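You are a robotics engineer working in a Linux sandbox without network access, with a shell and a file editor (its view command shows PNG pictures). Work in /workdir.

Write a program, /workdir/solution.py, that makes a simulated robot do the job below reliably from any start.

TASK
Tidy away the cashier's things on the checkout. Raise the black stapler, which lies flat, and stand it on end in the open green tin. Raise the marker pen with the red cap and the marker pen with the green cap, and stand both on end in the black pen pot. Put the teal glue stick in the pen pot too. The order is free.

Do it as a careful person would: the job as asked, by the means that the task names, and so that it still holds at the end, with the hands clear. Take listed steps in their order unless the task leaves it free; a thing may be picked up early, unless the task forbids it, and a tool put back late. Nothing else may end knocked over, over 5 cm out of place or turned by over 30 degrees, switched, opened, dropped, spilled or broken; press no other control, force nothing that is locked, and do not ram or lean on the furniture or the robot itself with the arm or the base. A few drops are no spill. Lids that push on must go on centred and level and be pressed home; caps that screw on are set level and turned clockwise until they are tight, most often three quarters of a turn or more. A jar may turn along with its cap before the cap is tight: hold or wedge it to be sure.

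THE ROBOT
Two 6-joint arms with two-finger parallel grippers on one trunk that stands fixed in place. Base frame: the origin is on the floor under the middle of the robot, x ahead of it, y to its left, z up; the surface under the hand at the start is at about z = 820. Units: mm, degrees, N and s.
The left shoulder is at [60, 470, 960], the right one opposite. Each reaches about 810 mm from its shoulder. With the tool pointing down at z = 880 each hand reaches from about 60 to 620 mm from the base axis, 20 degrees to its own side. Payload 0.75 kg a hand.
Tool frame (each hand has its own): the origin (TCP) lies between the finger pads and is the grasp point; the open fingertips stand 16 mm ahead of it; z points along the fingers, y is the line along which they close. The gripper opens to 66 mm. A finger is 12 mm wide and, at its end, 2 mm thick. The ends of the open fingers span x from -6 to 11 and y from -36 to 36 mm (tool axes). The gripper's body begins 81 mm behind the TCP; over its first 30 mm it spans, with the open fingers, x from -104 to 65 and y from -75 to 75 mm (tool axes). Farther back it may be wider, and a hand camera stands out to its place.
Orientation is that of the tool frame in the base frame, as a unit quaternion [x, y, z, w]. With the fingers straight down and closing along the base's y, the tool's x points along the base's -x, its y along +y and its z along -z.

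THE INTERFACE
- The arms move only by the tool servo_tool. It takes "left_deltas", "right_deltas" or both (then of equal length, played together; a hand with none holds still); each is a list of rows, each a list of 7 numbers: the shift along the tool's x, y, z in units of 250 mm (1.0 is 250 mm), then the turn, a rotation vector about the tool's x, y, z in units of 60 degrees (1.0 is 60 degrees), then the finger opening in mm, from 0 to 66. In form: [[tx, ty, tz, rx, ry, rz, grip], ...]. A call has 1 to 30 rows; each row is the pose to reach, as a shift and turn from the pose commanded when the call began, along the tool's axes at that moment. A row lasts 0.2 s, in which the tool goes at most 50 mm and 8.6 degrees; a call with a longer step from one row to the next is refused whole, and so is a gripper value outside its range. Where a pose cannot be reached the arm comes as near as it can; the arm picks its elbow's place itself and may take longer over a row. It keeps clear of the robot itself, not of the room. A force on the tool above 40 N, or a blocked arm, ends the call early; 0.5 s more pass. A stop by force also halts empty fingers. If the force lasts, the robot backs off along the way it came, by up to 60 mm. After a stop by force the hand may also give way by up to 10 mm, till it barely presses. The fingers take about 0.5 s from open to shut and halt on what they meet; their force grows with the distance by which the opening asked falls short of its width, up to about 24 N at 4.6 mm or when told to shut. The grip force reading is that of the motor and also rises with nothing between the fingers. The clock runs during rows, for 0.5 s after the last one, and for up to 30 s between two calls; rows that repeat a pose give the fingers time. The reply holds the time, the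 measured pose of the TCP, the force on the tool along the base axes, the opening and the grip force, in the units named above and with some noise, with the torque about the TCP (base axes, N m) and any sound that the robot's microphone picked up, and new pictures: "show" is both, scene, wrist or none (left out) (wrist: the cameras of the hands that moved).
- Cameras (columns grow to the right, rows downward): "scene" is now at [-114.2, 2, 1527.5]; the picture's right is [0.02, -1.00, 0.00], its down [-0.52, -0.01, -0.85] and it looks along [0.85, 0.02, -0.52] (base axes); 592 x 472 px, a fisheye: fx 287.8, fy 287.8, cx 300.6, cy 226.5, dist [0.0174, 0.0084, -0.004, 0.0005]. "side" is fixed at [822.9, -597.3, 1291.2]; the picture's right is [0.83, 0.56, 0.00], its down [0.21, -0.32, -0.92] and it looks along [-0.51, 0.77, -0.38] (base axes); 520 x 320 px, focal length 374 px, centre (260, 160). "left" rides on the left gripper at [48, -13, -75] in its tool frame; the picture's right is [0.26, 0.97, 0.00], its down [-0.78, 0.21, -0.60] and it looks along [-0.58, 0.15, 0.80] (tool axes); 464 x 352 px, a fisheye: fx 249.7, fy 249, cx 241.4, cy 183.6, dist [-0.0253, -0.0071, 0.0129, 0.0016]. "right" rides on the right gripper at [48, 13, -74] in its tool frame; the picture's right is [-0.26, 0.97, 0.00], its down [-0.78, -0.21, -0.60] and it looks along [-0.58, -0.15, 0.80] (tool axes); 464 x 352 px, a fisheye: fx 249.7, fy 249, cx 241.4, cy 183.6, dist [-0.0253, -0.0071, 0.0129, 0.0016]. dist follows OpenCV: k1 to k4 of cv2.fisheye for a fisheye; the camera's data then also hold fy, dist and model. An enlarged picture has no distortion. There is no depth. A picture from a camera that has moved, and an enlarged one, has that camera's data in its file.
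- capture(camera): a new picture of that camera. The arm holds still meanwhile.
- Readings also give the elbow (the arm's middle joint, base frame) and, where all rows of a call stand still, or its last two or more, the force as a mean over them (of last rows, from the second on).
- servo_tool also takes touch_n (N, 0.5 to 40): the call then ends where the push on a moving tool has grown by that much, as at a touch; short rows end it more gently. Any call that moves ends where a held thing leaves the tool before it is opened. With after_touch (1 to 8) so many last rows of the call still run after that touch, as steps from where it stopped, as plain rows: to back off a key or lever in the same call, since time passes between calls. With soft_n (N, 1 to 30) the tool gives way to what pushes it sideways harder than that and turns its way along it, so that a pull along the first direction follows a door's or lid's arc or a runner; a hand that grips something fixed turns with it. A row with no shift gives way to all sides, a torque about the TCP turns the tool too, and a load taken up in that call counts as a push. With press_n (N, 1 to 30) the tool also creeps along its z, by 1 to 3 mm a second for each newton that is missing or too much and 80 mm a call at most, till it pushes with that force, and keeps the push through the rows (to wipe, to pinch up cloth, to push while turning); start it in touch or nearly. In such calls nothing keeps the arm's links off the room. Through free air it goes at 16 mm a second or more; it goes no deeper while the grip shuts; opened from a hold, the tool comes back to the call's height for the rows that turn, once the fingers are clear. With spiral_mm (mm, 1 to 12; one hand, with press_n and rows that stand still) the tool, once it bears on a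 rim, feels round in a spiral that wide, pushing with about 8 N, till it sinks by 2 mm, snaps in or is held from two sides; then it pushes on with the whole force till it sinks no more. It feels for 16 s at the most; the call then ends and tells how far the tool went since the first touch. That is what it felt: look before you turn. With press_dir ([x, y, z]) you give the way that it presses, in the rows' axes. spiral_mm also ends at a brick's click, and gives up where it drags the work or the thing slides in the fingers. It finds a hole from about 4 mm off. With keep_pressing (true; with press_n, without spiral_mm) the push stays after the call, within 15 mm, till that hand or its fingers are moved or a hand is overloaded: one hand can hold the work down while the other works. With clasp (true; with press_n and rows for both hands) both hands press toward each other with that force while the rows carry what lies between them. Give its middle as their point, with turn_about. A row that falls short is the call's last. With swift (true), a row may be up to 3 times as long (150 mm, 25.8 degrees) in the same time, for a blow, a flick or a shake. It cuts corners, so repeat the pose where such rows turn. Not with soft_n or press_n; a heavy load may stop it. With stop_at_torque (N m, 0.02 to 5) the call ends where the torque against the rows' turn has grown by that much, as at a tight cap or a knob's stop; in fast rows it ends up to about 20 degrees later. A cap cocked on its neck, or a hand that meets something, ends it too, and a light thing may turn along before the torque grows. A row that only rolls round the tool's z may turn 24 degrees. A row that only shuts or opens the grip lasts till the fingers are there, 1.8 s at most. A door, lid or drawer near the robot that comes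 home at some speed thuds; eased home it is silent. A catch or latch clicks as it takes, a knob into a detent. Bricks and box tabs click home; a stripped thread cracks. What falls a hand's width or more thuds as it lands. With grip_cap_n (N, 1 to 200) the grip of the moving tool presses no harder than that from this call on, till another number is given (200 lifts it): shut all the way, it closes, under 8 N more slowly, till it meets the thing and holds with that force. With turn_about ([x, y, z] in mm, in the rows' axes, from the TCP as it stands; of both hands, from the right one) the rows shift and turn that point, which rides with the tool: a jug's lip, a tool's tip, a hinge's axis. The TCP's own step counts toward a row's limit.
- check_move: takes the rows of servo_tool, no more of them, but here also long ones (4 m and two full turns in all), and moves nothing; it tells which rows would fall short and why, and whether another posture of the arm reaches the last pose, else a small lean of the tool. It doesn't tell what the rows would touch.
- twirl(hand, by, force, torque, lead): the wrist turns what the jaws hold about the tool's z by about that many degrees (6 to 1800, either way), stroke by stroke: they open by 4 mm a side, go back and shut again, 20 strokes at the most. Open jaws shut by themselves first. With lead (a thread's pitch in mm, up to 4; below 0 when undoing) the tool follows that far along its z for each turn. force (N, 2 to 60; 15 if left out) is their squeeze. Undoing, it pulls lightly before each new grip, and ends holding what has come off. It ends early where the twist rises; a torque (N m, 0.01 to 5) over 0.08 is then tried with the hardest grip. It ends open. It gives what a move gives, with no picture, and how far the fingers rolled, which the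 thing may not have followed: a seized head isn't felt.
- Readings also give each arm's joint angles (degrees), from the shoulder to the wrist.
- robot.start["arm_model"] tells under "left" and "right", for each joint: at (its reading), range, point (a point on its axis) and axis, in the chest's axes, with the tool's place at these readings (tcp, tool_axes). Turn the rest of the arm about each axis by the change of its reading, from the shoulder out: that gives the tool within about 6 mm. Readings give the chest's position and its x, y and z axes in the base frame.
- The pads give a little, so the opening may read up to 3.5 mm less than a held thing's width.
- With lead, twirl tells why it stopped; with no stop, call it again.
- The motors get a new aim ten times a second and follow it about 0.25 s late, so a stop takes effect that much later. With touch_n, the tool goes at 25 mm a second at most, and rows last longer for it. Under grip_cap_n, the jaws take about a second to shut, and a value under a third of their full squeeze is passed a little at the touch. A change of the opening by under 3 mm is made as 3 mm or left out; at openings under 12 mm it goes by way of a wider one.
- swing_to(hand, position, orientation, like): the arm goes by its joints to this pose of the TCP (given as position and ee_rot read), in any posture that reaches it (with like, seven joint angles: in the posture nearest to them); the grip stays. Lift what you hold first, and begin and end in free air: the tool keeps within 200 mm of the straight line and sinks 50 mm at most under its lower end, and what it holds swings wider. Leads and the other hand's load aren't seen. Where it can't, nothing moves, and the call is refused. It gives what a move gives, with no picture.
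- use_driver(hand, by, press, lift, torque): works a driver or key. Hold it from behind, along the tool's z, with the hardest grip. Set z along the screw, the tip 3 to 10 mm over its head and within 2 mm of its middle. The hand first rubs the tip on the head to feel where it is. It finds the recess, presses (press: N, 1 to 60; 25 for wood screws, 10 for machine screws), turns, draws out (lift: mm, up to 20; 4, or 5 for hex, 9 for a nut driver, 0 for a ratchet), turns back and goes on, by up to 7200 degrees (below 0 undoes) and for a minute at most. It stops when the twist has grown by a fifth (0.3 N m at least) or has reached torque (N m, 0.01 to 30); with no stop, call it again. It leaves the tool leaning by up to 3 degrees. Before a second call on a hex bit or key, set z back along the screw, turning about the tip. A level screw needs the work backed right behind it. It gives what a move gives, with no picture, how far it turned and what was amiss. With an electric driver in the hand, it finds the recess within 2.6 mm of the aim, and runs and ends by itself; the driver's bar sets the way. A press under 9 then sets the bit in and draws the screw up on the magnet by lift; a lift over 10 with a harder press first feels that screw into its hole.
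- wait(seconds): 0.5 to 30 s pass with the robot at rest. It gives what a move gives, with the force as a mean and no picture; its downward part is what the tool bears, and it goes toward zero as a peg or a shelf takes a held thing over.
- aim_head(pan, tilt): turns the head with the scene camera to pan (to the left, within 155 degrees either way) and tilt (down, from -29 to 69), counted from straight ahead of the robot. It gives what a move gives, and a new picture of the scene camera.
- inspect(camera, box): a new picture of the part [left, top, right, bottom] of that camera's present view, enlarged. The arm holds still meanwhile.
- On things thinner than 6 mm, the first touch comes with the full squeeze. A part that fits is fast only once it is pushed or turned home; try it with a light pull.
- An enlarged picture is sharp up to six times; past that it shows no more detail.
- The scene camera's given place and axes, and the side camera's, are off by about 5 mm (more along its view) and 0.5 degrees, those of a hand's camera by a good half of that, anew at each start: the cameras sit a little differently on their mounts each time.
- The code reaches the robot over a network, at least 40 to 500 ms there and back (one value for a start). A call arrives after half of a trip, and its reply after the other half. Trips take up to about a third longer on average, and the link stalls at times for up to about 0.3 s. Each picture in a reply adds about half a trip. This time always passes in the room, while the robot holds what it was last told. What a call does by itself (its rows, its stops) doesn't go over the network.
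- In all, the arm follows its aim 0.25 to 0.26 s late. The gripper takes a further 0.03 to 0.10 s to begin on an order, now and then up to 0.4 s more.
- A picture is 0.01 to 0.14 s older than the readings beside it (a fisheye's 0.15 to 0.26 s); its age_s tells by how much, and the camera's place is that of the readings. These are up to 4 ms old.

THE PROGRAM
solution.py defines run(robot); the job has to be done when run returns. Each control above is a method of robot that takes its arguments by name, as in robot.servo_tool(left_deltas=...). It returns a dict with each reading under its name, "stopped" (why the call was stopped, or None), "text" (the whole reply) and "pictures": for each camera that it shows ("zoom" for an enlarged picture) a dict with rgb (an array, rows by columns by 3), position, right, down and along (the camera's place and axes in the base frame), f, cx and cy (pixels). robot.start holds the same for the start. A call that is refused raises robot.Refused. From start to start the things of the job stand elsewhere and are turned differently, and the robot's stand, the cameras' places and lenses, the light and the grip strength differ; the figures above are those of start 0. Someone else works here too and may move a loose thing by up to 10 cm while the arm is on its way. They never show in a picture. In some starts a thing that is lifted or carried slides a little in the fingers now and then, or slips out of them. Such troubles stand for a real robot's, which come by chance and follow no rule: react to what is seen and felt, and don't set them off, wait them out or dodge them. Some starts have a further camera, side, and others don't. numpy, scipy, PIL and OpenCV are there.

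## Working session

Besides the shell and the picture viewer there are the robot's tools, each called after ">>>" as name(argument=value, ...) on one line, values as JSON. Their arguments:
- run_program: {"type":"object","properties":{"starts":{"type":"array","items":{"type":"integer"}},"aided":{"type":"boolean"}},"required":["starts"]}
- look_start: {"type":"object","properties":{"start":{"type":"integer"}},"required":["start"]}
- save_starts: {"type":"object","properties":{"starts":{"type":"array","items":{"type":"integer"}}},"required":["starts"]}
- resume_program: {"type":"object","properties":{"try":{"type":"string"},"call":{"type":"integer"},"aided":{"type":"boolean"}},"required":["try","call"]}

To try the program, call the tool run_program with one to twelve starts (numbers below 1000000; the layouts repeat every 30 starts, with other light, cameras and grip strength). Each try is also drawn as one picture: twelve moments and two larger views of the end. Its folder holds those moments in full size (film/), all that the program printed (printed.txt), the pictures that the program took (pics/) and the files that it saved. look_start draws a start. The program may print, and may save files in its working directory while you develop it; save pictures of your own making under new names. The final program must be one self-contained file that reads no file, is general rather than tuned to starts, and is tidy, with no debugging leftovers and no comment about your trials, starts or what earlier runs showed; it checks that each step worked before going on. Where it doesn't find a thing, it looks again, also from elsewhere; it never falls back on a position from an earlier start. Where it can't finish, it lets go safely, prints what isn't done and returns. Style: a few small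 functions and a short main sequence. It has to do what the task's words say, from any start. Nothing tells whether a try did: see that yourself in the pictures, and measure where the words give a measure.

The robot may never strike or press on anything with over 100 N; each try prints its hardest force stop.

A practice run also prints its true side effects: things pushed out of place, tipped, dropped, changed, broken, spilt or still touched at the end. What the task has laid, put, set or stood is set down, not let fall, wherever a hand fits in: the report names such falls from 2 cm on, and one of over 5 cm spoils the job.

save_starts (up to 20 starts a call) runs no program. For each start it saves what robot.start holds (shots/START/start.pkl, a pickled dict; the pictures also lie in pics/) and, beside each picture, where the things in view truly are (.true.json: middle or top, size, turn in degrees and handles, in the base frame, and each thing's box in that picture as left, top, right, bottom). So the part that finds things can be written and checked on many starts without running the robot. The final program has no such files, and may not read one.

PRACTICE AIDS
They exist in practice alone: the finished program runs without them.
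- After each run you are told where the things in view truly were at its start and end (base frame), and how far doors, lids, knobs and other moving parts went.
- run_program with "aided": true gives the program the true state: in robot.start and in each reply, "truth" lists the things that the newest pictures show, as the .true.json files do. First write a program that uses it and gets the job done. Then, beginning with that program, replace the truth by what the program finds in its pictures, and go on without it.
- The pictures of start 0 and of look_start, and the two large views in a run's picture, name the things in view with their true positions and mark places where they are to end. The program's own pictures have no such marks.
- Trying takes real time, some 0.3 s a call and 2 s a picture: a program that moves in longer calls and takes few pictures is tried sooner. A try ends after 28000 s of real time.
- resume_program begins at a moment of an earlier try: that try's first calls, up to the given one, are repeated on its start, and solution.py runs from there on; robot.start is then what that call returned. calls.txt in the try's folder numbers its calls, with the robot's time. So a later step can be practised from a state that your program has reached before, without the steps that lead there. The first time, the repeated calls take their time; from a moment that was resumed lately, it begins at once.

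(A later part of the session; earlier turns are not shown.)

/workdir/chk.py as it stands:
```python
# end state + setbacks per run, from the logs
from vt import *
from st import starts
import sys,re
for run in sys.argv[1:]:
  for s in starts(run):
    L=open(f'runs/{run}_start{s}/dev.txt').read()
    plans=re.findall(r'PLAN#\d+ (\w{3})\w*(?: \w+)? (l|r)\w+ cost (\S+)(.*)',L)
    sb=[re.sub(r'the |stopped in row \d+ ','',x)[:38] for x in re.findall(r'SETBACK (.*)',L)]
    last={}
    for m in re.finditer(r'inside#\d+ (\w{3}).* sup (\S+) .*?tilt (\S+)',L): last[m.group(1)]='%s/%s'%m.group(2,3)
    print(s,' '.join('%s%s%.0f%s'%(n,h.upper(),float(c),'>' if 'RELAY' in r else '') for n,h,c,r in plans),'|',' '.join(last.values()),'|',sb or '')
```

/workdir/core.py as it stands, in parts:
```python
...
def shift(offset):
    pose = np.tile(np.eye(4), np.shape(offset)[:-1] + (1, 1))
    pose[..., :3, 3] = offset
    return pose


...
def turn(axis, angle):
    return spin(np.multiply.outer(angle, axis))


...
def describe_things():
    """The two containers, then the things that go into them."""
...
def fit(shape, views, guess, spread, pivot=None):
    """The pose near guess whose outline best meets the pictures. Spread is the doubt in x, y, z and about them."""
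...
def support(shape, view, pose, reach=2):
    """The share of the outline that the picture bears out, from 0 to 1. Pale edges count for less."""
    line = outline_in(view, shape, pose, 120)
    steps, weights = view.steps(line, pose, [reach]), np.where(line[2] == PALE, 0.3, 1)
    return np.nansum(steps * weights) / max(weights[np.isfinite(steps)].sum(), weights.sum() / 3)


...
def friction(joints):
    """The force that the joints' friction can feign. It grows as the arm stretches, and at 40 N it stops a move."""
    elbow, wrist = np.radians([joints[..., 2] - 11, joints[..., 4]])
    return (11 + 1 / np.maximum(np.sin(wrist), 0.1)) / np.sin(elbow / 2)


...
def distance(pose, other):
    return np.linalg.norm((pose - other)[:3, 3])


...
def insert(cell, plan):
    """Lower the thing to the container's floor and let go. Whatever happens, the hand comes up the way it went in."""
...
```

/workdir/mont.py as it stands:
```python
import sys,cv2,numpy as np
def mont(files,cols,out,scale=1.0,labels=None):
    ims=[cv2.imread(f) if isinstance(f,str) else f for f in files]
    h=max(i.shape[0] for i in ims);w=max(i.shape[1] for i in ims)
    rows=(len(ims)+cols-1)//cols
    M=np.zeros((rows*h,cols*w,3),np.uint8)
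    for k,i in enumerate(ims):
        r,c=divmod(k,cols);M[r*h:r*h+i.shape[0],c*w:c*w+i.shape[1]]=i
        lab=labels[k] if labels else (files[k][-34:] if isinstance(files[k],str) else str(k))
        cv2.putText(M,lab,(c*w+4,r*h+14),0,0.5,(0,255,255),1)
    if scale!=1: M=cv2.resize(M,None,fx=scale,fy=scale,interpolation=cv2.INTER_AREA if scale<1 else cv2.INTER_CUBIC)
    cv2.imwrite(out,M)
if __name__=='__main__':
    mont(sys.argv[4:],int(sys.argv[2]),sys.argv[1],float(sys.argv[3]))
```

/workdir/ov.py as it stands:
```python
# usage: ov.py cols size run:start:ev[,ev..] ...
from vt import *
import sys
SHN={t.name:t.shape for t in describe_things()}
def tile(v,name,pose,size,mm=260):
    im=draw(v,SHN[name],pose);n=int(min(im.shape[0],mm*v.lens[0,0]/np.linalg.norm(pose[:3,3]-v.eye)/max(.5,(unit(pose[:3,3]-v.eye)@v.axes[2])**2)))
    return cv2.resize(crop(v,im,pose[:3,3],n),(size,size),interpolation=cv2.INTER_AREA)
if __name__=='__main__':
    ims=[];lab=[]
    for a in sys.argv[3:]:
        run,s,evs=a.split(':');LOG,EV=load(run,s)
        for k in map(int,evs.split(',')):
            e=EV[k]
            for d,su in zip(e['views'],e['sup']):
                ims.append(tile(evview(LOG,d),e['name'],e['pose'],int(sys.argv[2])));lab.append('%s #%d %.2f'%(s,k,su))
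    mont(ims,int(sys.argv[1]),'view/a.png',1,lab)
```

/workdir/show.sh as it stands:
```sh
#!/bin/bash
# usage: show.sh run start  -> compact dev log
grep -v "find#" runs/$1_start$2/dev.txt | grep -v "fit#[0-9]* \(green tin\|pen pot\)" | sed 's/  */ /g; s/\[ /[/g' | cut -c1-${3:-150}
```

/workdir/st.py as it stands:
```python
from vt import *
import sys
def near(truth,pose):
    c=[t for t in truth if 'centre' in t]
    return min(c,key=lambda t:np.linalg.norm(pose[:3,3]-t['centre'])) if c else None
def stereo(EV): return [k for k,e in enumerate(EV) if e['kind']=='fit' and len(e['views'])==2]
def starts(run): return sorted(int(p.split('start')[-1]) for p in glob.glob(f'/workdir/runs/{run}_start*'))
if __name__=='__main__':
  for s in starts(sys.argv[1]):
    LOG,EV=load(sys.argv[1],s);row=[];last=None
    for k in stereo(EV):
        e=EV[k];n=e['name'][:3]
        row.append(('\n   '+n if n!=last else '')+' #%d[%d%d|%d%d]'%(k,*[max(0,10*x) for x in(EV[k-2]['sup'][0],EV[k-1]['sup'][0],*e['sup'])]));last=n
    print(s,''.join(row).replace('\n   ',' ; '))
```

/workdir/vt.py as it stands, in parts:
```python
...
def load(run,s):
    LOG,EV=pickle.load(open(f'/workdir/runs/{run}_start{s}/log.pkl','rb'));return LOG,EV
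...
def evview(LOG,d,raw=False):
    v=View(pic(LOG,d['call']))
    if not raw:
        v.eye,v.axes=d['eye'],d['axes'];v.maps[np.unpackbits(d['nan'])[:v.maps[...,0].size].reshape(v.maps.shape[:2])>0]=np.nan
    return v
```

>>> run_program(starts=[94,103,107,111,116,119,112,102,128,121,120,138], aided=true)

```text
start 94: the program ran to its end; ended at 318 s after 218 calls; force stops 0; side effects: none; picture: runs/023_start94/film.png
truly, at the start (base frame, mm): stapler middle [405.0, 280.0, 836.0], turned 112.0 degrees; marker pen middle [302.0, 301.0, 829.0], turned -73.0 degrees; pot of pens top [395.0, 83.0, 824.0], turned -79.0 degrees; marker pen middle [497.0, -49.0, 829.0], turned 6.0 degrees; glue stick middle [454.0, -144.0, 868.0], turned 97.0 degrees; stapler arm middle [404.0, 281.0, 861.0], turned to -0.0 degrees (shut 0.0, open 9.0); pen pot middle [395.0, 83.0, 869.0], turned -79.0 degrees; pepper sauce bottle middle [619.0, -201.0, 902.0], turned -87.0 degrees; coffee tin middle [631.0, 86.0, 875.0], turned -58.0 degrees; produce bag roll middle [681.0, 353.0, 856.0], turned 41.0 degrees
truly, at the end (base frame, mm): stapler middle [637.0, 75.0, 925.0], turned -10.0 degrees; marker pen middle [404.0, 77.0, 891.0], turned -104.0 degrees; pot of pens top [395.0, 83.0, 824.0], turned -80.0 degrees; marker pen middle [384.0, 70.0, 891.0], turned 82.0 degrees; glue stick middle [396.0, 103.0, 872.0], turned 107.0 degrees; food tin middle [580.0, -453.0, 875.0], turned -68.0 degrees; shoe polish jar middle [559.0, 562.0, 857.0], turned 3.0 degrees; snowman figure middle [592.0, 682.0, 987.0], turned 3.0 degrees; food tin middle [604.0, -552.0, 875.0], turned -87.0 degrees
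truly, parts that move: stapler arm turns from 0 (shut) to 9 (open) degrees: -0 at the start, -0 to -0 on the way, -0 at the end; checkout first door turns from 0 (shut) to 100 (open) degrees: 0 at the start, 0 to 0 on the way, 0 at the end; checkout second drawer slides from 0 (shut) to 640 (open) mm: 0 at the start, 0 to 0 on the way, 0 at the end

start 103: the program ran to its end; ended at 619 s after 346 calls; force stops 0; side effects: none; picture: runs/023_start103/film.png
truly, at the start (base frame, mm): stapler middle [420.0, 57.0, 836.0], turned 18.0 degrees; marker pen middle [487.0, 221.0, 829.0], turned 36.0 degrees; pot of pens top [422.0, -67.0, 824.0], turned -67.0 degrees; marker pen middle [546.0, -272.0, 829.0], turned -78.0 degrees; glue stick middle [411.0, -235.0, 868.0], turned 33.0 degrees; stapler arm middle [421.0, 57.0, 861.0], turned to -0.0 degrees (shut 0.0, open 9.0); pen pot middle [422.0, -67.0, 869.0], turned -67.0 degrees; coffee tin middle [620.0, -121.0, 875.0], turned 22.0 degrees; pepper sauce bottle middle [612.0, -388.0, 902.0], turned -95.0 degrees
truly, at the end (base frame, mm): stapler middle [635.0, -109.0, 926.0], turned -170.0 degrees; grounds tin top [620.0, -121.0, 824.0], turned 22.0 degrees; marker pen middle [436.0, -82.0, 892.0], turned -61.0 degrees; pot of pens top [424.0, -68.0, 824.0], turned -67.0 degrees; marker pen middle [402.0, -64.0, 892.0], turned 171.0 degrees; glue stick middle [433.0, -46.0, 872.0], turned -53.0 degrees; tea box middle [572.0, -505.0, 860.0], turned -83.0 degrees; food tin middle [541.0, -633.0, 875.0], turned -75.0 degrees; pepper sauce bottle middle [612.0, -388.0, 902.0], turned -95.0 degrees
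truly, parts that move: stapler arm turns from 0 (shut) to 9 (open) degrees: -0 at the start, -0 to 3.6 on the way, -0 at the end; checkout first door turns from 0 (shut) to 100 (open) degrees: 0 at the start, 0 to 0 on the way, 0 at the end; checkout second drawer slides from 0 (shut) to 640 (open) mm: 0 at the start, 0 to 0 on the way, 0 at the end
Setback: the stapler cannot go in as it is held.
Setback: the stapler cannot go in as it is held.
Setback: the stapler cannot go in as it is held.
Setback: stopped in row 5 (right hand): the held thing left the tool.
Setback: stopped in row 5 (right hand): the held thing left the tool.
Setback: the red marker is not where it was.

start 107: the program ran to its end; ended at 407 s after 242 calls; force stops 0; side effects: none; picture: runs/023_start107/film.png
truly, at the start (base frame, mm): stapler middle [331.0, 169.0, 836.0], turned 173.0 degrees; grounds tin top [630.0, 41.0, 824.0], turned -85.0 degrees; marker pen middle [370.0, 296.0, 829.0], turned 124.0 degrees; pot of pens top [383.0, 66.0, 824.0], turned -93.0 degrees; marker pen middle [458.0, -41.0, 829.0], turned 12.0 degrees; glue stick middle [414.0, -214.0, 868.0], turned 179.0 degrees; stapler arm middle [329.0, 169.0, 861.0], turned to -0.0 degrees (shut 0.0, open 9.0); pen pot middle [383.0, 66.0, 869.0], turned -93.0 degrees; coffee tin middle [630.0, 41.0, 875.0], turned -85.0 degrees; pepper sauce bottle middle [577.0, -276.0, 902.0], turned -91.0 degrees; produce bag roll middle [672.0, 273.0, 856.0], turned 37.0 degrees
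truly, at the end (base frame, mm): stapler middle [625.0, 35.0, 926.0], turned 129.0 degrees; grounds tin top [630.0, 41.0, 824.0], turned -85.0 degrees; marker pen middle [358.0, 55.0, 894.0], turned -44.0 degrees; pot of pens top [384.0, 67.0, 824.0], turned -92.0 degrees; marker pen middle [395.0, 60.0, 891.0], turned 104.0 degrees; glue stick middle [380.0, 88.0, 872.0], turned -170.0 degrees; food tin middle [523.0, -525.0, 875.0], turned -71.0 degrees; snowman figure middle [603.0, 607.0, 987.0], turned -1.0 degrees; tea box middle [546.0, -396.0, 860.0], turned -79.0 degrees; shoe polish jar middle [564.0, 489.0, 857.0], turned -1.0 degrees; food tin middle [542.0, -626.0, 875.0], turned -91.0 degrees; pepper sauce bottle middle [577.0, -276.0, 902.0], turned -91.0 degrees
truly, parts that move: stapler arm turns from 0 (shut) to 9 (open) degrees: -0 at the start, -0 to -0 on the way, -0 at the end; checkout first door turns from 0 (shut) to 100 (open) degrees: 0 at the start, 0 to 0 on the way, 0 at the end; checkout second drawer slides from 0 (shut) to 640 (open) mm: 0 at the start, 0 to 0 on the way, 0 at the end
Setback: the fingers missed the stapler.

start 111: the program ran to its end; ended at 376 s after 228 calls; force stops 0; side effects: none; picture: runs/023_start111/film.png
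truly, at the start (base frame, mm): stapler middle [447.0, 58.0, 836.0], turned -160.0 degrees; grounds tin top [549.0, -115.0, 824.0], turned 169.0 degrees; marker pen middle [371.0, 255.0, 829.0], turned -175.0 degrees; pot of pens top [281.0, -155.0, 824.0], turned -78.0 degrees; marker pen middle [429.0, -309.0, 829.0], turned -6.0 degrees; glue stick middle [538.0, -301.0, 868.0], turned 140.0 degrees; stapler arm middle [446.0, 58.0, 861.0], turned to -0.0 degrees (shut 0.0, open 9.0); pen pot middle [281.0, -155.0, 869.0], turned -78.0 degrees; coffee tin middle [549.0, -115.0, 875.0], turned 169.0 degrees; pepper sauce bottle middle [587.0, -381.0, 902.0], turned -94.0 degrees
truly, at the end (base frame, mm): stapler middle [541.0, -100.0, 924.0], turned 164.0 degrees; grounds tin top [549.0, -115.0, 824.0], turned 169.0 degrees; marker pen middle [297.0, -131.0, 892.0], turned -80.0 degrees; pot of pens top [284.0, -150.0, 824.0], turned -76.0 degrees; marker pen middle [307.0, -157.0, 892.0], turned 146.0 degrees; glue stick middle [268.0, -144.0, 872.0], turned 5.0 degrees; tea box middle [549.0, -499.0, 860.0], turned -82.0 degrees; food tin middle [521.0, -627.0, 875.0], turned -74.0 degrees; pepper sauce bottle middle [587.0, -381.0, 902.0], turned -94.0 degrees; pen pot middle [284.0, -150.0, 869.0], turned -76.0 degrees; snowman figure middle [656.0, 500.0, 987.0], turned -4.0 degrees; shoe polish jar middle [610.0, 385.0, 857.0], turned -4.0 degrees
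truly, parts that move: stapler arm turns from 0 (shut) to 9 (open) degrees: -0 at the start, -0 to -0 on the way, -0 at the end; checkout second drawer slides from 0 (shut) to 640 (open) mm: 0 at the start, 0 to 0 on the way, 0 at the end; checkout first door turns from 0 (shut) to 100 (open) degrees: 0 at the start, 0 to 0 on the way, 0 at the end
Setback: the red marker is not where it was.

start 116: the program ran to its end; ended at 487 s after 312 calls; force stops 0; side effects: none; picture: runs/023_start116/film.png
truly, at the start (base frame, mm): stapler middle [447.0, 30.0, 836.0], turned 145.0 degrees; grounds tin top [650.0, -197.0, 824.0], turned 104.0 degrees; marker pen middle [332.0, 201.0, 829.0], turned -176.0 degrees; pot of pens top [329.0, -122.0, 824.0], turned -158.0 degrees; marker pen middle [506.0, -163.0, 829.0], turned -154.0 degrees; glue stick middle [468.0, -353.0, 868.0], turned 75.0 degrees; pen pot middle [329.0, -122.0, 869.0], turned -158.0 degrees; stapler arm middle [445.0, 31.0, 861.0], turned to -0.0 degrees (shut 0.0, open 9.0); coffee tin middle [650.0, -197.0, 875.0], turned 104.0 degrees; pepper sauce bottle middle [593.0, -436.0, 902.0], turned -91.0 degrees
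truly, at the end (base frame, mm): stapler middle [661.0, -200.0, 926.0], turned 122.0 degrees; marker pen middle [304.0, -139.0, 893.0], turned -5.0 degrees; pot of pens top [327.0, -125.0, 824.0], turned -157.0 degrees; marker pen middle [324.0, -147.0, 892.0], turned 143.0 degrees; glue stick middle [313.0, -112.0, 872.0], turned 148.0 degrees; snowman figure middle [621.0, 447.0, 987.0], turned -1.0 degrees; pepper sauce bottle middle [593.0, -436.0, 902.0], turned -91.0 degrees; tea box middle [561.0, -555.0, 860.0], turned -79.0 degrees; food tin middle [539.0, -685.0, 875.0], turned -71.0 degrees; pen pot middle [327.0, -125.0, 869.0], turned -157.0 degrees; shoe polish jar middle [581.0, 330.0, 857.0], turned -1.0 degrees
truly, parts that move: stapler arm turns from 0 (shut) to 9 (open) degrees: -0 at the start, -0 to 0.3 on the way, -0 at the end; checkout first door turns from 0 (shut) to 100 (open) degrees: 0 at the start, 0 to 0 on the way, 0 at the end; checkout second drawer slides from 0 (shut) to 640 (open) mm: 0 at the start, 0 to 0 on the way, 0 at the end
Setback: the fingers missed the stapler.
Setback: the green marker stops short of the floor.

start 119: the program ran to its end; ended at 408 s after 265 calls; force stops 0; side effects: none; picture: runs/023_start119/film.png
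truly, at the start (base frame, mm): stapler middle [359.0, 101.0, 836.0], turned 109.0 degrees; marker pen middle [489.0, 272.0, 829.0], turned 12.0 degrees; pot of pens top [426.0, -85.0, 824.0], turned 171.0 degrees; marker pen middle [597.0, -243.0, 829.0], turned 170.0 degrees; glue stick middle [462.0, -199.0, 868.0], turned 115.0 degrees; stapler arm middle [359.0, 102.0, 861.0], turned to -0.0 degrees (shut 0.0, open 9.0); pen pot middle [426.0, -85.0, 869.0], turned 171.0 degrees; pepper sauce bottle middle [605.0, -350.0, 902.0], turned -95.0 degrees; coffee tin middle [671.0, -98.0, 875.0], turned 36.0 degrees
truly, at the end (base frame, mm): stapler middle [684.0, -80.0, 926.0], turned -143.0 degrees; marker pen middle [441.0, -98.0, 892.0], turned -58.0 degrees; pot of pens top [427.0, -79.0, 824.0], turned 169.0 degrees; marker pen middle [410.0, -78.0, 891.0], turned 82.0 degrees; glue stick middle [441.0, -60.0, 872.0], turned 115.0 degrees; food tin middle [533.0, -595.0, 875.0], turned -75.0 degrees; tea box middle [564.0, -467.0, 860.0], turned -83.0 degrees; pepper sauce bottle middle [605.0, -350.0, 902.0], turned -95.0 degrees; food tin middle [544.0, -696.0, 875.0], turned -95.0 degrees
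truly, parts that move: stapler arm turns from 0 (shut) to 9 (open) degrees: -0 at the start, -0 to 0.1 on the way, -0 at the end; checkout second drawer slides from 0 (shut) to 640 (open) mm: 0 at the start, 0 to 0 on the way, 0 at the end; checkout first door turns from 0 (shut) to 100 (open) degrees: 0 at the start, 0 to 0 on the way, 0 at the end

start 112: the program ran to its end; ended at 632 s after 407 calls; force stops 0; side effects: none; picture: runs/023_start112/film.png
truly, at the start (base frame, mm): stapler middle [411.0, 58.0, 836.0], turned 106.0 degrees; grounds tin top [609.0, -70.0, 824.0], turned 154.0 degrees; marker pen middle [574.0, 293.0, 829.0], turned 97.0 degrees; pot of pens top [447.0, -85.0, 824.0], turned 95.0 degrees; marker pen middle [631.0, -248.0, 829.0], turned 116.0 degrees; glue stick middle [467.0, -342.0, 868.0], turned 169.0 degrees; stapler arm middle [411.0, 59.0, 861.0], turned to -0.0 degrees (shut 0.0, open 9.0); pen pot middle [447.0, -85.0, 869.0], turned 95.0 degrees; coffee tin middle [609.0, -70.0, 875.0], turned 154.0 degrees
truly, at the end (base frame, mm): stapler middle [605.0, -54.0, 926.0], turned -49.0 degrees; grounds tin top [609.0, -70.0, 824.0], turned 154.0 degrees; marker pen middle [439.0, -106.0, 892.0], turned -75.0 degrees; pot of pens top [446.0, -85.0, 824.0], turned 96.0 degrees; marker pen middle [435.0, -75.0, 892.0], turned -154.0 degrees; glue stick middle [466.0, -73.0, 872.0], turned -144.0 degrees
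truly, parts that move: stapler arm turns from 0 (shut) to 9 (open) degrees: -0 at the start, -0 to 1.2 on the way, -0 at the end; checkout first door turns from 0 (shut) to 100 (open) degrees: 0 at the start, 0 to 0 on the way, 0 at the end; checkout second drawer slides from 0 (shut) to 640 (open) mm: 0 at the start, 0 to 0 on the way, 0 at the end
Setback: the stapler is not where it was.

start 102: the program ran to its end; ended at 766 s after 380 calls; force stops 7, the hardest at 40 N; side effects: none; picture: runs/023_start102/film.png
truly, at the start (base frame, mm): stapler middle [359.0, 62.0, 836.0], turned 24.0 degrees; marker pen middle [414.0, 280.0, 829.0], turned 109.0 degrees; pot of pens top [329.0, -69.0, 824.0], turned 31.0 degrees; marker pen middle [449.0, -145.0, 829.0], turned 63.0 degrees; glue stick middle [380.0, -377.0, 868.0], turned 154.0 degrees; stapler arm middle [360.0, 63.0, 861.0], turned to -0.0 degrees (shut 0.0, open 9.0); pen pot middle [329.0, -69.0, 869.0], turned 31.0 degrees; pepper sauce bottle middle [590.0, -373.0, 902.0], turned -95.0 degrees
truly, at the end (base frame, mm): stapler middle [775.0, -155.0, 839.0], turned -60.0 degrees; grounds tin top [647.0, -73.0, 824.0], turned -132.0 degrees; marker pen middle [316.0, -76.0, 891.0], turned -108.0 degrees; pot of pens top [330.0, -71.0, 824.0], turned 32.0 degrees; marker pen middle [342.0, -82.0, 891.0], turned 129.0 degrees; glue stick middle [331.0, -48.0, 872.0], turned 176.0 degrees; food tin middle [519.0, -618.0, 875.0], turned -75.0 degrees; tea box middle [550.0, -490.0, 860.0], turned -83.0 degrees; pepper sauce bottle middle [590.0, -373.0, 902.0], turned -95.0 degrees; snowman figure middle [681.0, 505.0, 987.0], turned -5.0 degrees; food tin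 middle [530.0, -719.0, 875.0], turned -95.0 degrees
truly, parts that move: stapler arm turns from 0 (shut) to 9 (open) degrees: -0 at the start, -0 to 1.4 on the way, -0 at the end; checkout second drawer slides from 0 (shut) to 640 (open) mm: 0 at the start, 0 to 0 on the way, 0 at the end; checkout first door turns from 0 (shut) to 100 (open) degrees: 0 at the start, 0 to 0 on the way, 0 at the end
Setback: the right hand cannot reach.
Setback: stopped in row 4 (right hand): the force on the tool passed its limit at 40 N (the readings are from after the stop).
Setback: stopped in row 3 (right hand): the force on the tool passed its limit at 40 N (the readings are from after the stop).
Setback: stopped in row 4 (right hand): the force on the tool passed its limit at 40 N (the readings are from after the stop).
Setback: stopped in row 5 (right hand): the force on the tool passed its limit at 40 N (the readings are from after the stop).
Setback: stopped in row 5 (right hand): the force on the tool passed its limit at 40 N (the readings are from after the stop).
Setback: stopped in row 4 (right hand): the force on the tool passed its limit at 40 N (the readings are from after the stop).
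Setback: stopped in row 5 (right hand): the force on the tool passed its limit at 40 N (the readings are from after the stop).
Setback: the right hand cannot reach.

start 128: the program ran to its end; ended at 423 s after 249 calls; force stops 0; side effects: none; picture: runs/023_start128/film.png
truly, at the start (base frame, mm): stapler middle [380.0, 66.0, 836.0], turned -3.0 degrees; marker pen middle [323.0, 329.0, 829.0], turned -118.0 degrees; pot of pens top [338.0, -139.0, 824.0], turned 175.0 degrees; marker pen middle [634.0, -151.0, 829.0], turned 117.0 degrees; glue stick middle [497.0, -286.0, 868.0], turned -74.0 degrees; pen pot middle [338.0, -139.0, 869.0], turned 175.0 degrees; stapler arm middle [382.0, 66.0, 861.0], turned to -0.0 degrees (shut 0.0, open 9.0); coffee tin middle [555.0, -4.0, 875.0], turned -4.0 degrees; pepper sauce bottle middle [641.0, -289.0, 902.0], turned -89.0 degrees
truly, at the end (base frame, mm): stapler middle [559.0, -23.0, 926.0], turned 107.0 degrees; marker pen middle [316.0, -149.0, 892.0], turned -22.0 degrees; pot of pens top [336.0, -137.0, 824.0], turned 175.0 degrees; marker pen middle [336.0, -154.0, 890.0], turned -116.0 degrees; glue stick middle [322.0, -119.0, 872.0], turned 112.0 degrees; snowman figure middle [632.0, 594.0, 987.0], turned 1.0 degrees; food tin middle [597.0, -540.0, 875.0], turned -69.0 degrees; shoe polish jar middle [597.0, 475.0, 857.0], turned 1.0 degrees; pen pot middle [336.0, -137.0, 869.0], turned 175.0 degrees; tea box middle [613.0, -410.0, 860.0], turned -77.0 degrees
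truly, parts that move: stapler arm turns from 0 (shut) to 9 (open) degrees: -0 at the start, -0 to -0 on the way, -0 at the end; checkout first door turns from 0 (shut) to 100 (open) degrees: 0 at the start, 0 to 0 on the way, 0 at the end; checkout second drawer slides from 0 (shut) to 640 (open) mm: 0 at the start, 0 to 0 on the way, 0 at the end
Setback: stopped in row 8 (left hand): the held thing left the tool.
Setback: the green marker has slipped out.
Setback: the green marker has slipped out.

start 121: the program ran to its end; ended at 415 s after 254 calls; force stops 0; side effects: none; picture: runs/023_start121/film.png
truly, at the start (base frame, mm): stapler middle [455.0, -13.0, 836.0], turned -65.0 degrees; marker pen middle [328.0, 211.0, 829.0], turned -67.0 degrees; pot of pens top [325.0, -79.0, 824.0], turned 95.0 degrees; marker pen middle [515.0, -270.0, 829.0], turned 39.0 degrees; glue stick middle [414.0, -401.0, 868.0], turned 144.0 degrees; pen pot middle [325.0, -79.0, 869.0], turned 95.0 degrees; stapler arm middle [456.0, -14.0, 861.0], turned to -0.0 degrees (shut 0.0, open 9.0); pepper sauce bottle middle [606.0, -385.0, 902.0], turned -94.0 degrees; coffee tin middle [632.0, -49.0, 875.0], turned 170.0 degrees
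truly, at the end (base frame, mm): stapler middle [645.0, -32.0, 926.0], turned -98.0 degrees; marker pen middle [344.0, -72.0, 892.0], turned -50.0 degrees; pot of pens top [327.0, -78.0, 824.0], turned 95.0 degrees; marker pen middle [328.0, -96.0, 891.0], turned 64.0 degrees; glue stick middle [318.0, -58.0, 872.0], turned -159.0 degrees; tea box middle [566.0, -502.0, 860.0], turned -82.0 degrees; food tin middle [536.0, -630.0, 875.0], turned -75.0 degrees; pepper sauce bottle middle [606.0, -385.0, 902.0], turned -94.0 degrees; snowman figure middle [686.0, 495.0, 987.0], turned -4.0 degrees
truly, parts that move: stapler arm turns from 0 (shut) to 9 (open) degrees: -0 at the start, -0 to 0.2 on the way, -0 at the end; checkout second drawer slides from 0 (shut) to 640 (open) mm: 0 at the start, 0 to 0 on the way, 0 at the end; checkout first door turns from 0 (shut) to 100 (open) degrees: 0 at the start, 0 to 0 on the way, 0 at the end

start 120: the program ran to its end; ended at 391 s after 218 calls; force stops 0; side effects: none; picture: runs/023_start120/film.png
truly, at the start (base frame, mm): stapler middle [484.0, 264.0, 836.0], turned 57.0 degrees; marker pen middle [370.0, 255.0, 829.0], turned -82.0 degrees; pot of pens top [436.0, -7.0, 824.0], turned 14.0 degrees; marker pen middle [591.0, -138.0, 829.0], turned -95.0 degrees; glue stick middle [432.0, -165.0, 868.0], turned -113.0 degrees; pen pot middle [436.0, -7.0, 869.0], turned 14.0 degrees; stapler arm middle [485.0, 265.0, 861.0], turned to -0.0 degrees (shut 0.0, open 9.0); coffee tin middle [590.0, 9.0, 875.0], turned -69.0 degrees
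truly, at the end (base frame, mm): stapler middle [591.0, -9.0, 926.0], turned 97.0 degrees; marker pen middle [445.0, -20.0, 891.0], turned -91.0 degrees; pot of pens top [436.0, -9.0, 824.0], turned 15.0 degrees; marker pen middle [422.0, -10.0, 891.0], turned 78.0 degrees; glue stick middle [440.0, 14.0, 872.0], turned -116.0 degrees; snowman figure middle [628.0, 585.0, 987.0], turned 1.0 degrees; food tin middle [592.0, -549.0, 875.0], turned -69.0 degrees; shoe polish jar middle [593.0, 467.0, 857.0], turned 1.0 degrees; tea box middle [609.0, -418.0, 860.0], turned -77.0 degrees
truly, parts that move: stapler arm turns from 0 (shut) to 9 (open) degrees: -0 at the start, -0 to 0.1 on the way, -0 at the end; checkout second drawer slides from 0 (shut) to 640 (open) mm: 0 at the start, 0 to 0 on the way, 0 at the end; checkout first door turns from 0 (shut) to 100 (open) degrees: 0 at the start, 0 to 0 on the way, 0 at the end

start 138: the program ran to its end; ended at 407 s after 249 calls; force stops 0; side effects: none; picture: runs/023_start138/film.png
truly, at the start (base frame, mm): stapler middle [332.0, 85.0, 836.0], turned -139.0 degrees; marker pen middle [376.0, 322.0, 829.0], turned 23.0 degrees; pot of pens top [349.0, -139.0, 824.0], turned 0.0 degrees; marker pen middle [632.0, -180.0, 829.0], turned 13.0 degrees; glue stick middle [515.0, -192.0, 868.0], turned -170.0 degrees; pen pot middle [349.0, -139.0, 869.0], turned 0.0 degrees; stapler arm middle [330.0, 84.0, 861.0], turned to -0.0 degrees (shut 0.0, open 9.0); coffee tin middle [458.0, -59.0, 875.0], turned 88.0 degrees; pepper sauce bottle middle [606.0, -330.0, 902.0], turned -92.0 degrees; tea box middle [572.0, -449.0, 860.0], turned -80.0 degrees
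truly, at the end (base frame, mm): stapler middle [466.0, -43.0, 925.0], turned 18.0 degrees; grounds tin top [458.0, -59.0, 824.0], turned 88.0 degrees; marker pen middle [374.0, -124.0, 892.0], turned 57.0 degrees; pot of pens top [354.0, -136.0, 824.0], turned 3.0 degrees; marker pen middle [352.0, -150.0, 892.0], turned 78.0 degrees; glue stick middle [338.0, -119.0, 872.0], turned -19.0 degrees; food tin middle [547.0, -578.0, 875.0], turned -72.0 degrees; tea box middle [572.0, -449.0, 860.0], turned -80.0 degrees; snowman figure middle [653.0, 552.0, 987.0], turned -2.0 degrees; pen pot middle [354.0, -136.0, 869.0], turned 3.0 degrees; pepper sauce bottle middle [606.0, -330.0, 902.0], turned -92.0 degrees; shoe polish jar middle [610.0, 436.0, 857.0], turned -2.0 degrees; food tin middle [563.0, -679.0, 875.0], turned -92.0 degrees
truly, parts that move: stapler arm turns from 0 (shut) to 9 (open) degrees: -0 at the start, -0 to -0 on the way, -0 at the end; checkout second drawer slides from 0 (shut) to 640 (open) mm: 0 at the start, 0 to 0 on the way, 0 at the end; checkout first door turns from 0 (shut) to 100 (open) degrees: 0 at the start, 0 to 0 on the way, 0 at the end
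Setback: the green marker has slipped out.
Setback: the green marker has slipped out.
Setback: the green marker has slipped out.
Setback: stopped in row 1 (left hand): the held thing left the tool.
```

```bash
cd /workdir; cp -r src src_v6; ./show.sh 023 102 140 | grep -n "PLAN\|STOP\|SETBACK the\|grip . \|inside#[0-9]* sta" | cut -c1-110 | head -50
```

```text
1: 5.3 c17 PLAN#7 stapler right cost 43.1 e-1 s38 t35 A r12 y7 RELAY [340. -270. 850.] 22.0s
2: 5.3 c17 PLAN#8 glue stick right cost 2.8 e+1 s37 t70 A r0 y0 [90. 21. 13. 96. -1.] 19.4s
11: 57.4 c27 grip r 0 w 23.3 f 33.3
22: 82.7 c45 grip r 36 w 36.0 f 0.0
25: 99.2 c59 PLAN#24 stapler left cost 19.9 e+1 s20 t-7 B r0 y0 RELAY [360. 110. 850.] 14.9s
35: 135.7 c71 grip l 0 w 30.2 f 33.0
43: 155.6 c85 grip l 64 w 64.1 f 0.1
45: 166.6 c97 PLAN#33 stapler right cost 12.0 e+1 s20 t21 A r4 y0 [0. 0. 0. 60. -1.] 2.0s
55: 193.6 c109 grip r 0 w 31.2 f 33.1
64: 226.1 c128 SETBACK the right hand cannot reach
67: 229.5 c131 STOP stopped in row 4 (right hand): the force on the tool passed its limit at 40 N (the reading
71: 233.0 c134 STOP stopped in row 3 (right hand): the force on the tool passed its limit at 40 N (the reading
73: 234.9 c135 STOP stopped in row 4 (right hand): the force on the tool passed its limit at 40 N (the reading
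75: 236.7 c136 STOP stopped in row 5 (right hand): the force on the tool passed its limit at 40 N (the reading
77: 238.5 c137 STOP stopped in row 5 (right hand): the force on the tool passed its limit at 40 N (the reading
79: 240.2 c138 STOP stopped in row 4 (right hand): the force on the tool passed its limit at 40 N (the reading
81: 241.8 c139 STOP stopped in row 5 (right hand): the force on the tool passed its limit at 40 N (the reading
83: 241.8 c139 SETBACK the right hand cannot reach
84: 265.6 c163 inside#67 stapler x [2.3 2.7 -9.3] sup 0.20 err [-151. 76.7 86.9] tilt 91 yaw -60.0
85: 305.6 c175 inside#77 stapler x [-0.5 3.7 9.3] sup 0.41 err [-147.3 101.1 86.9] tilt 91 yaw -60.0
86: 342.2 c188 inside#87 stapler x [-1.9 -1.5 9.7] sup 0.21 err [-152.6 77.1 86.9] tilt 91 yaw -60.0
88: 377.1 c193 NOPLAN#91 stapler
89: 377.1 c193 PLAN#92 red marker right cost 1.9 e-1 s47 t21 A r0 y0 [315. 16. 23. 132. -1.] 4.9s
99: 399.1 c204 grip r 32 w 31.9 f 0.0
104: 404.9 c210 grip r 0 w 15.6 f 32.8
115: 430.0 c228 grip r 26 w 26.4 f 0.1
117: 448.3 c248 inside#113 stapler x [0. 0.8 -10. ] sup 0.00 err [-143. 67.1 87. ] tilt 91 yaw -60.0
118: 485.9 c260 inside#123 stapler x [-1.8 3. 9.3] sup 0.43 err [-134.6 96.1 87. ] tilt 91 yaw -60.0
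121: 525.7 c268 NOPLAN#128 stapler
122: 525.7 c268 PLAN#129 green marker left cost 1.8 e+1 s47 t21 A r0 y0 [195. 16. 23. 252. -1.] 4.9s
132: 546.7 c279 grip l 32 w 32.2 f 0.0
135: 550.7 c283 grip l 0 w 18.7 f 33.5
145: 576.4 c300 grip l 30 w 30.7 f 0.1
147: 592.9 c320 inside#150 stapler x [2.4 2.7 -9.3] sup 0.20 err [-149.8 75.8 86.9] tilt 91 yaw -60.0
148: 631.9 c332 inside#160 stapler x [-1. 3. 9.5] sup 0.40 err [-140.7 98.4 87. ] tilt 91 yaw -60.0
152: 673.3 c345 NOPLAN#169 stapler
153: 673.3 c358 inside#181 stapler x [2.3 2.5 -9.4] sup 0.21 err [-152.8 74.5 87. ] tilt 91 yaw -60.0
154: 722.7 c370 inside#191 stapler x [0.3 4.1 9.1] sup 0.50 err [-149.3 99. 86.9] tilt 91 yaw -60.0
```

```bash
cd /workdir && ./show.sh 023 102 150 | sed -n '55,83p' | grep -v "SETBACK stopped" | sed 's/ (right hand.*//'; python3 - <<'E'
from vt import *
LOG,EV=load('023',102)
for i in range(112,146):
    c=LOG[i];r=c['r']
    st=[(t['centre'],t.get('tilt')) for t in (c['truth'] or []) if t['name']=='stapler']
    if 'right_deltas' in c['kw']:
        q=np.delete(r['right_joint angles'],2);print(i+1,len(c['kw']['right_deltas']),q,'fr %.0f'%friction(q),np.round(r['right_position']),np.round(r['right_wrist_force']),r['right_gripper_width'],st)
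E
```

```text
 193.6 c109 grip r 0 w 31.2 f 33.1
 204.4 c115 fit#38 stapler d [-6.3 -1.2 1.5] rot [-1.2 -2.6 -6.2] sup [0.59, 0.66] err [-16.2 -13. -1.2] tilt 88 yaw 94.0
 204.4 c115 fit#39 stapler d [-7.4 -1.2 -0.7] rot [-1.9 -1.1 -7.8] sup [0.43, 0.46] err [-17.3 -13. -3.5] tilt 88 yaw 94.0
 209.6 c118 settle r n 3 goal [646.8 -79.6 1059.2] err [-0.4 0.7 0.1] rot 0.3 e2 -3.45 F [15.6, 9.4, -6.5] w 31.2
 209.6 c120 fit#42 stapler d [-0.5 -0.9 -1.8] rot [-0.5 0.2 -1.4] sup [0.69, 0.7] err [-18.9 -10.5 -0.7] tilt 88 yaw 14.0
 209.6 c120 fit#43 stapler d [1.5 -2.1 -13. ] rot [-0.7 2.2 6.3] sup [0.37, 0.44] err [-16.8 -11.7 -12. ] tilt 88 yaw 14.0
 216.4 c124 settle r n 4 goal [646. -78.8 1037. ] err [-1.7 0.1 -0.7] rot 0.5 e2 -2.75 F [2.2, 1.1, -11.1] w 31.2
 216.4 c126 fit#46 stapler d [0.7 0.4 -1.9] rot [-0.1 -0.5 -2.4] sup [0.74, 0.09] err [-18.4 -9.9 -3.6] tilt 88 yaw 7.0
 216.4 c126 fit#47 stapler d [2.5 -0.2 -0.4] rot [-0.5 -2.3 3.9] sup [0.5, 0.12] err [-16.6 -10.5 -2.2] tilt 88 yaw 7.0
 226.1 c128 SETBACK the right hand cannot reach
 226.1 c130 fit#50 stapler d [-3.4 -2.2 5.9] rot [-0.4 -1.7 -1.2] sup [0.76, 0.57] err [-19.7 -9.5 -2.3] tilt 87 yaw 14.0
 226.1 c130 fit#51 stapler d [-3.3 -2.5 10.1] rot [-0.5 0.4 2.5] sup [0.42, 0.38] err [-19.6 -9.9 1.9] tilt 87 yaw 14.0
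 229.5 c131 STOP stopped in row 4
 229.5 c133 fit#54 stapler d [4.2 -1. -12.8] rot [-1.4 1.1 1.8] sup [0.52, 0.63] err [-16.1 -11.4 1.2] tilt 81 yaw 24.0
 229.5 c133 fit#55 stapler d [4.1 -0.9 -13.4] rot [-1.1 1.9 1.4] sup [0.45, 0.44] err [-16.2 -11.3 0.6] tilt 81 yaw 24.0
 233.0 c134 STOP stopped in row 3
 234.9 c135 STOP stopped in row 4
 236.7 c136 STOP stopped in row 5
 238.5 c137 STOP stopped in row 5
 240.2 c138 STOP stopped in row 4
 241.8 c139 STOP stopped in row 5
 241.8 c139 SETBACK the right hand cannot reach
116 4 [ 28.3  38.2  58.6  51.2  25.6 126.7] fr 33 [ 647.  -77. 1047.] [27. 12. -4.] 31.2 [([661.0, -64.0, 1028.0], 87)]
117 1 [ 28.3  37.5  58.7  49.8  25.  128.2] fr 33 [ 647.  -80. 1056.] [18.  8. -6.] 31.2 [([662.0, -67.0, 1037.0], 87)]
118 1 [ 28.3  37.3  58.8  51.8  25.  126. ] fr 33 [ 646.  -79. 1059.] [16.  9. -6.] 31.2 [([661.0, -65.0, 1040.0], 88)]
121 6 [ 28.2  38.3  61.9  58.8  22.8 118.2] fr 32 [ 647.  -79. 1033.] [4. 1. 4.] 31.2 [([662.0, -66.0, 1015.0], 88)]
122 3 [ 28.3  38.4  63.3  61.7  22.1 115.8] fr 31 [ 645.  -79. 1026.] [25. 11. -5.] 31.2 [([660.0, -65.0, 1007.0], 88)]
123 2 [ 28.4  38.   62.6  59.4  22.6 118.2] fr 31 [ 644.  -79. 1032.] [  1.   2. -10.] 31.2 [([659.0, -65.0, 1013.0], 88)]
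124 1 [ 28.4  37.7  62.6  59.4  22.7 117.9] fr 31 [ 644.  -79. 1036.] [  2.   1. -11.] 31.2 [([659.0, -65.0, 1018.0], 88)]
127 18 [ 24.8  31.6  51.1  42.2  38.4 138.3] fr 37 [ 635. -112. 1152.] [-26. -10. -13.] 31.2 [([649.0, -98.0, 1132.0], 88)]
128 14 [ 23.3  62.1  14.1  35.9  44.6 146.1] fr 459 [ 716.  -98. 1044.] [-11.  -2.   2.] 31.2 [([728.0, -87.0, 1030.0], 87)]
131 18 [ 23.4  62.   18.9  35.9  44.2 145.6] fr 181 [ 714.  -98. 1006.] [-22.  -7.  -3.] 31.2 [([725.0, -88.0, 980.0], 81)]
134 7 [ 23.3  62.5  21.1  36.7  43.2 144.3] fr 142 [715. -99. 987.] [-26.  -8.  -2.] 31.2 [([726.0, -88.0, 965.0], 80)]
135 7 [ 23.3  62.8  22.6  37.5  41.8 142.4] fr 124 [716. -98. 975.] [19.  8. -3.] 31.2 [([728.0, -88.0, 953.0], 80)]
136 7 [ 23.3  62.   22.1  37.5  42.3 142.1] fr 129 [715. -98. 988.] [-18.  -5.  -5.] 31.2 [([727.0, -87.0, 967.0], 81)]
137 7 [ 23.2  61.6  22.   37.8  42.4 141.6] fr 130 [716. -99. 995.] [ 4.  1. -1.] 31.2 [([728.0, -88.0, 973.0], 82)]
138 10 [ 23.2  61.6  22.8  38.1  42.3 140.8] fr 121 [715. -99. 988.] [-28.  -9.  -2.] 31.2 [([727.0, -88.0, 967.0], 81)]
139 10 [ 23.2  62.2  25.6  39.2  40.9 138.9] fr 99 [714. -99. 963.] [-22.  -9.  -4.] 31.2 [([726.0, -88.0, 941.0], 80)]
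140 7 [ 23.2  50.8  24.6  39.3  40.4 138.8] fr 106 [ 701. -106. 1120.] [11.  3. -2.] 66.0 [([775.0, -155.0, 839.0], 91)]
141 4 [ 23.1  51.   31.4  39.4  41.  139. ] fr 71 [ 700. -107. 1062.] [5. 2. 4.] 66.0 [([775.0, -155.0, 839.0], 91)]
142 8 [ 23.1  39.2  31.8  40.1  39.7 137.7] fr 70 [ 668. -121. 1210.] [17.  6.  1.] 66.0 [([775.0, -155.0, 839.0], 91)]
143 5 [ 23.1  39.3  41.8  40.7  39.2 136.9] fr 47 [ 672. -120. 1130.] [24.  8.  8.] 66.0 [([775.0, -155.0, 839.0], 91)]
144 7 [ 23.2  27.9  41.6  40.7  38.6 136.7] fr 48 [ 629. -138. 1269.] [ -2.   0. -10.] 66.0 [([775.0, -155.0, 839.0], 91)]
145 4 [ 23.1  27.9  51.9  41.2  38.1 136. ] fr 36 [ 634. -136. 1186.] [21.  8.  9.] 66.0 [([775.0, -155.0, 839.0], 91)]
146 18 [  7.8 -17.6  85.1  17.2  78.6  51.4] fr 20 [ 400. -365. 1221.] [12.  3. 10.] 66.0 [([775.0, -155.0, 839.0], 91)]
```

```bash
cd /workdir && grep "green tin" runs/023_start102/dev.txt | sed 's/  */ /g; s/\[ /[/g' | head -14 | cut -c1-130; python3 ov.py 4 300 023:102:40,44,48,191; tail -3 runs/023_start102/printed.txt
```

```text
 5.3 c5 find#0 green tin [642.7 -74. 874.8] d [1.7 -7. -0.2] x [-0. -0. 10.] sup 0.67 
 5.3 c6 find#1 green tin [642.3 -74.4 875. ] d [-103.7 6.6 -0. ] x [-0. -0. 10.] sup 0.71 
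 99.2 c53 find#18 green tin [642.2 -75.5 874.8] d [-0.1 -1.1 -0.2] x [-0. -0. 10.] sup 0.65 
 166.6 c91 find#27 green tin [642.3 -74.1 874.9] d [0.1 1.4 0.1] x [-0. -0. 10.] sup 0.70 
 204.4 c115 find#36 green tin [644. -74.2 874.9] d [1.7 -0.1 0. ] x [-0. 0. 10.] sup 0.58 err [-10. 1.8 -0.1] tilt 0 yaw -130.0
 204.4 c115 fit#37 green tin d [22.4 -3.2 7.1] rot [-1.7 -1. 1.9] sup [0.75] err [12.4 -1.3 7.1] tilt 0 yaw -130.0
 209.6 c120 find#40 green tin [642.7 -74.1 874.9] d [-1.3 0. -0. ] x [-0. 0. 10.] sup 0.59 err [-11.3 1.9 -0.1] tilt 0 yaw -130.0
 209.6 c120 fit#41 green tin d [23.6 -2.5 6.8] rot [-1.3 -0.9 1.7] sup [0.75] err [12.3 -0.7 6.7] tilt 0 yaw -130.0
 216.4 c126 find#44 green tin [741. -81.3 875. ] d [98.3 -7.1 0.1] x [-0. -0. 10.] sup 0.46 err [87. -5.3 0. ] tilt 0 yaw -130.0
 216.4 c126 fit#45 green tin d [-47. -16.8 -27.9] rot [1.3 3.2 -3.9] sup [0.36] err [40. -22. -27.9] tilt 0 yaw -130.0
 226.1 c130 find#48 green tin [642.3 -74.1 874.9] d [-98.7 7.2 -0.1] x [-0. -0. 10.] sup 0.72 err [-11.7 1.9 -0.1] tilt 0 yaw -130
 226.1 c130 fit#49 green tin d [23.2 -2.2 7.7] rot [-1.4 -0.7 2.3] sup [0.79] err [11.5 -0.3 7.7] tilt 0 yaw -130.0
 229.5 c133 find#52 green tin [639.3 -72. 874.9] d [-3.1 2.1 -0. ] x [-0. -0. 10.] sup 0.66 err [-9.7 1. -0.1] tilt 0 yaw -131.0
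 229.5 c133 fit#53 green tin d [20.9 -2.3 7.2] rot [-1.3 -0.7 2.2] sup [0.68] err [11.1 -1.3 7.2] tilt 0 yaw -131.0
Setback: stopped in row 4 (right hand): the force on the tool passed its limit at 40 N (the readings are from after the stop).
Setback: stopped in row 5 (right hand): the force on the tool passed its limit at 40 N (the readings are from after the stop).
Setback: the right hand cannot reach.
```

View /workdir/view/a.png

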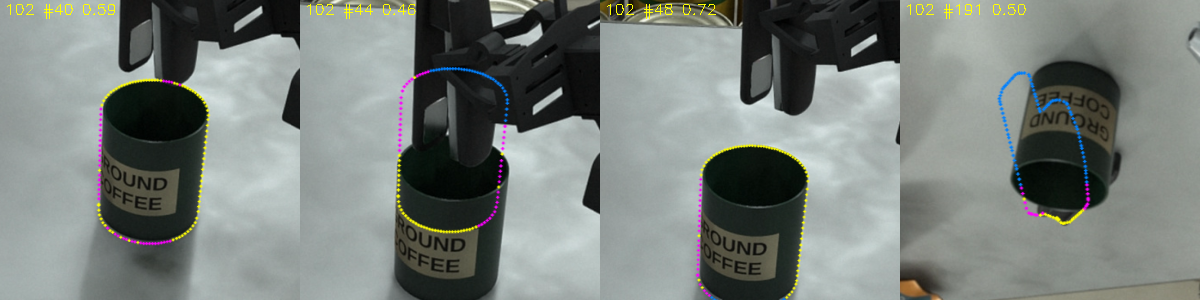

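```bash
cd /workdir && cat > /tmp/x.py <<'E'
import sys;sys.path.insert(0,'/workdir')
from vt import *
from st import starts
import re
SHN={t.name:t.shape for t in describe_things()}
low=[];jump=[];side=[];keep=[]
for run in ('020','021','022','023'):
  for s in starts(run):
    LOG,EV=load(run,s)
    for k,e in enumerate(EV):
        if e['kind']=='fit' and len(e['views'])==1 and e['name'] in('green tin','pen pot'):
            f=EV[k-1];d=np.linalg.norm(f['pose'][:3,3]-f['centre'])
            if d>8 or f['sup'][0]<.36:
                v=evview(LOG,f['views'][0]);g=shift(f['centre'])@turn(Y,-90);p=fit(SHN[f['name']],[v],g,[3,3,.2,.2,.2,5])
                jump.append('%s:%d#%d %s d%.0f s%.2f | here d%.0f s%.2f'%(run,s,k-1,f['name'][-3:],d,f['sup'][0],distance(p,g),support(SHN[f['name']],v,p)))
            side.append((round(e['sup'][0],2),s,k))
            st=[x for x in EV[k+1:k+3] if x['kind']=='fit' and len(x['views'])==2]
            if st:
                b=max(st,key=lambda x:sum(x['sup']));low.append((round(min(b['sup']),2),round(max(b['sup']),2),b['name'][:3],s,k+1))
print('\n'.join(jump));print([tuple(map(lambda x:x if isinstance(x,(str,int)) else float(x),l)) for l in sorted(low)[:14]],len(low));print([(float(a),b,c) for a,b,c in sorted(side)[:10]])
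E
python3 /tmp/x.py
```

```text
021:84#86 pot d117 s0.04 | here d2 s0.57
021:84#89 pot d99 s0.08 | here d1 s0.39
022:90#17 tin d90 s0.40 | here d4 s0.48
022:95#78 pot d121 s0.07 | here d1 s0.36
022:95#81 pot d136 s0.03 | here d1 s0.40
022:95#84 pot d114 s0.02 | here d1 s0.40
023:102#44 tin d99 s0.46 | here d3 s0.41
023:102#48 tin d99 s0.72 | here d0 s0.31
023:116#92 pot d121 s0.05 | here d0 s0.57
023:116#98 pot d126 s0.05 | here d1 s0.59
[(0.01, 0.43, 'sta', 52, 110), (0.03, 0.28, 'sta', 52, 106), (0.04, 0.34, 'sta', 52, 114), (0.09, 0.74, 'sta', 102, 46), (0.33, 0.77, 'sta', 99, 15), (0.34, 0.76, 'gre', 138, 80), (0.35, 0.71, 'gre', 98, 77), (0.35, 0.71, 'sta', 96, 18), (0.35, 0.72, 'red', 68, 100), (0.35, 0.74, 'sta', 99, 11), (0.36, 0.66, 'sta', 95, 20), (0.36, 0.78, 'red', 56, 76), (0.36, 0.82, 'glu', 70, 42), (0.37, 0.6, 'sta', 107, 32)] 531
[(0.35, 91, 79), (0.35, 106, 78), (0.36, 102, 45), (0.37, 108, 91), (0.38, 108, 88), (0.39, 61, 73), (0.39, 106, 72), (0.39, 106, 75), (0.41, 61, 67), (0.41, 61, 70)]
```

```bash
cd /workdir && python3 chk.py 023 | cut -d'|' -f1; for s in 107 116; do ./show.sh 023 $s 135 | sed -n '1,/missed/p' | tail -12 | grep -v "settle.*e2 -\?0\.[0-3]"; done; ./show.sh 023 138 135 | grep -B4 "slipped\|STOP" | grep -v "slipped" | cut -c1-120
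```

```text
94 staL4 gluR10 redR3 greL7 
102 staR43> gluR3 staL20> staR12 redR2 greL2 
103 staR10 staR2 gluR4 gluR4 gluR10 redR7 redR5 greL9 
107 staL5 staL10 gluR8 redR5 greL3 
111 staR1 gluR7 redR1 redR3 greL0 
112 staL32> staR21> staL37> staR29> staR7 gluR3 redR27> redR2 greL10 
116 staL11> staR2 staR26> staR4 gluR2 redR1 greL13 
119 staR17 gluR2 redR1 greL11> greR2 
120 staL6 gluR7 redR14 greL4 
121 staR21> staR8 gluR3 redR2 greL3 
128 staL4 gluR3 redR38 greL3 greL4 
138 staR0 gluR3 redR4 greL9 greL10 
 38.5 c23 fit#11 stapler d [1.2 3.2 -0.8] rot [-0. -0.5 0.4] sup [0.87] err [-3.5 2.8 13.2] tilt 0 yaw 173.0
 41.1 c25 fit#12 stapler d [5.3 4.5 0.9] rot [0.5 -0.9 -0.5] sup [0.68] err [-58.2 3.3 14.1] tilt 0 yaw 170.0
 50.1 c32 grip l 0 w 0.0 f 20.6
 51.9 c33 grip l 64 w 64.4 f 0.0
 51.9 c33 SETBACK the fingers missed the stapler
 89.3 c53 fit#16 stapler d [9.6 3.3 4.6] rot [-0.6 1.1 0.3] sup [0.81] err [3.9 -0.7 18.5] tilt 0 yaw 178.0
 91.6 c55 fit#17 stapler d [-2.2 0.8 -1.5] rot [-0. -0.1 0.1] sup [0.74] err [-16.2 15.1 17. ] tilt 0 yaw -178.0
 99.3 c62 grip r 0 w 0.0 f 24.3
 101.0 c63 grip r 64 w 64.0 f 0.1
 101.0 c63 SETBACK the fingers missed the stapler
 291.8 c176 settle l n 1 goal [406.8 341.7 836.8] err [-0.2 0.7 0.2] rot 0.2 e2 -0.26 F [-0.2, 0.7, 4.8] w 31.9
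 292.7 c177 settle l n 1 goal [406.8 341.7 833.8] err [0.3 0.7 1.1] rot 0.2 e2 0.03 F [-1.1, 1.7, 9.6] w 32.2
 293.9 c178 settle l n 1 goal [406.8 341.7 830.8] err [0.6 0.4 3.9] rot 0.4 e2 0.39 BEAR F [7.1, -0.8, 22.1] w 32.9
 296.3 c180 grip l 0 w 19.1 f 25.2
 299.3 c182 STOP stopped in row 1 (left hand): the held thing left the tool; the commanded pose is now the measured one
```

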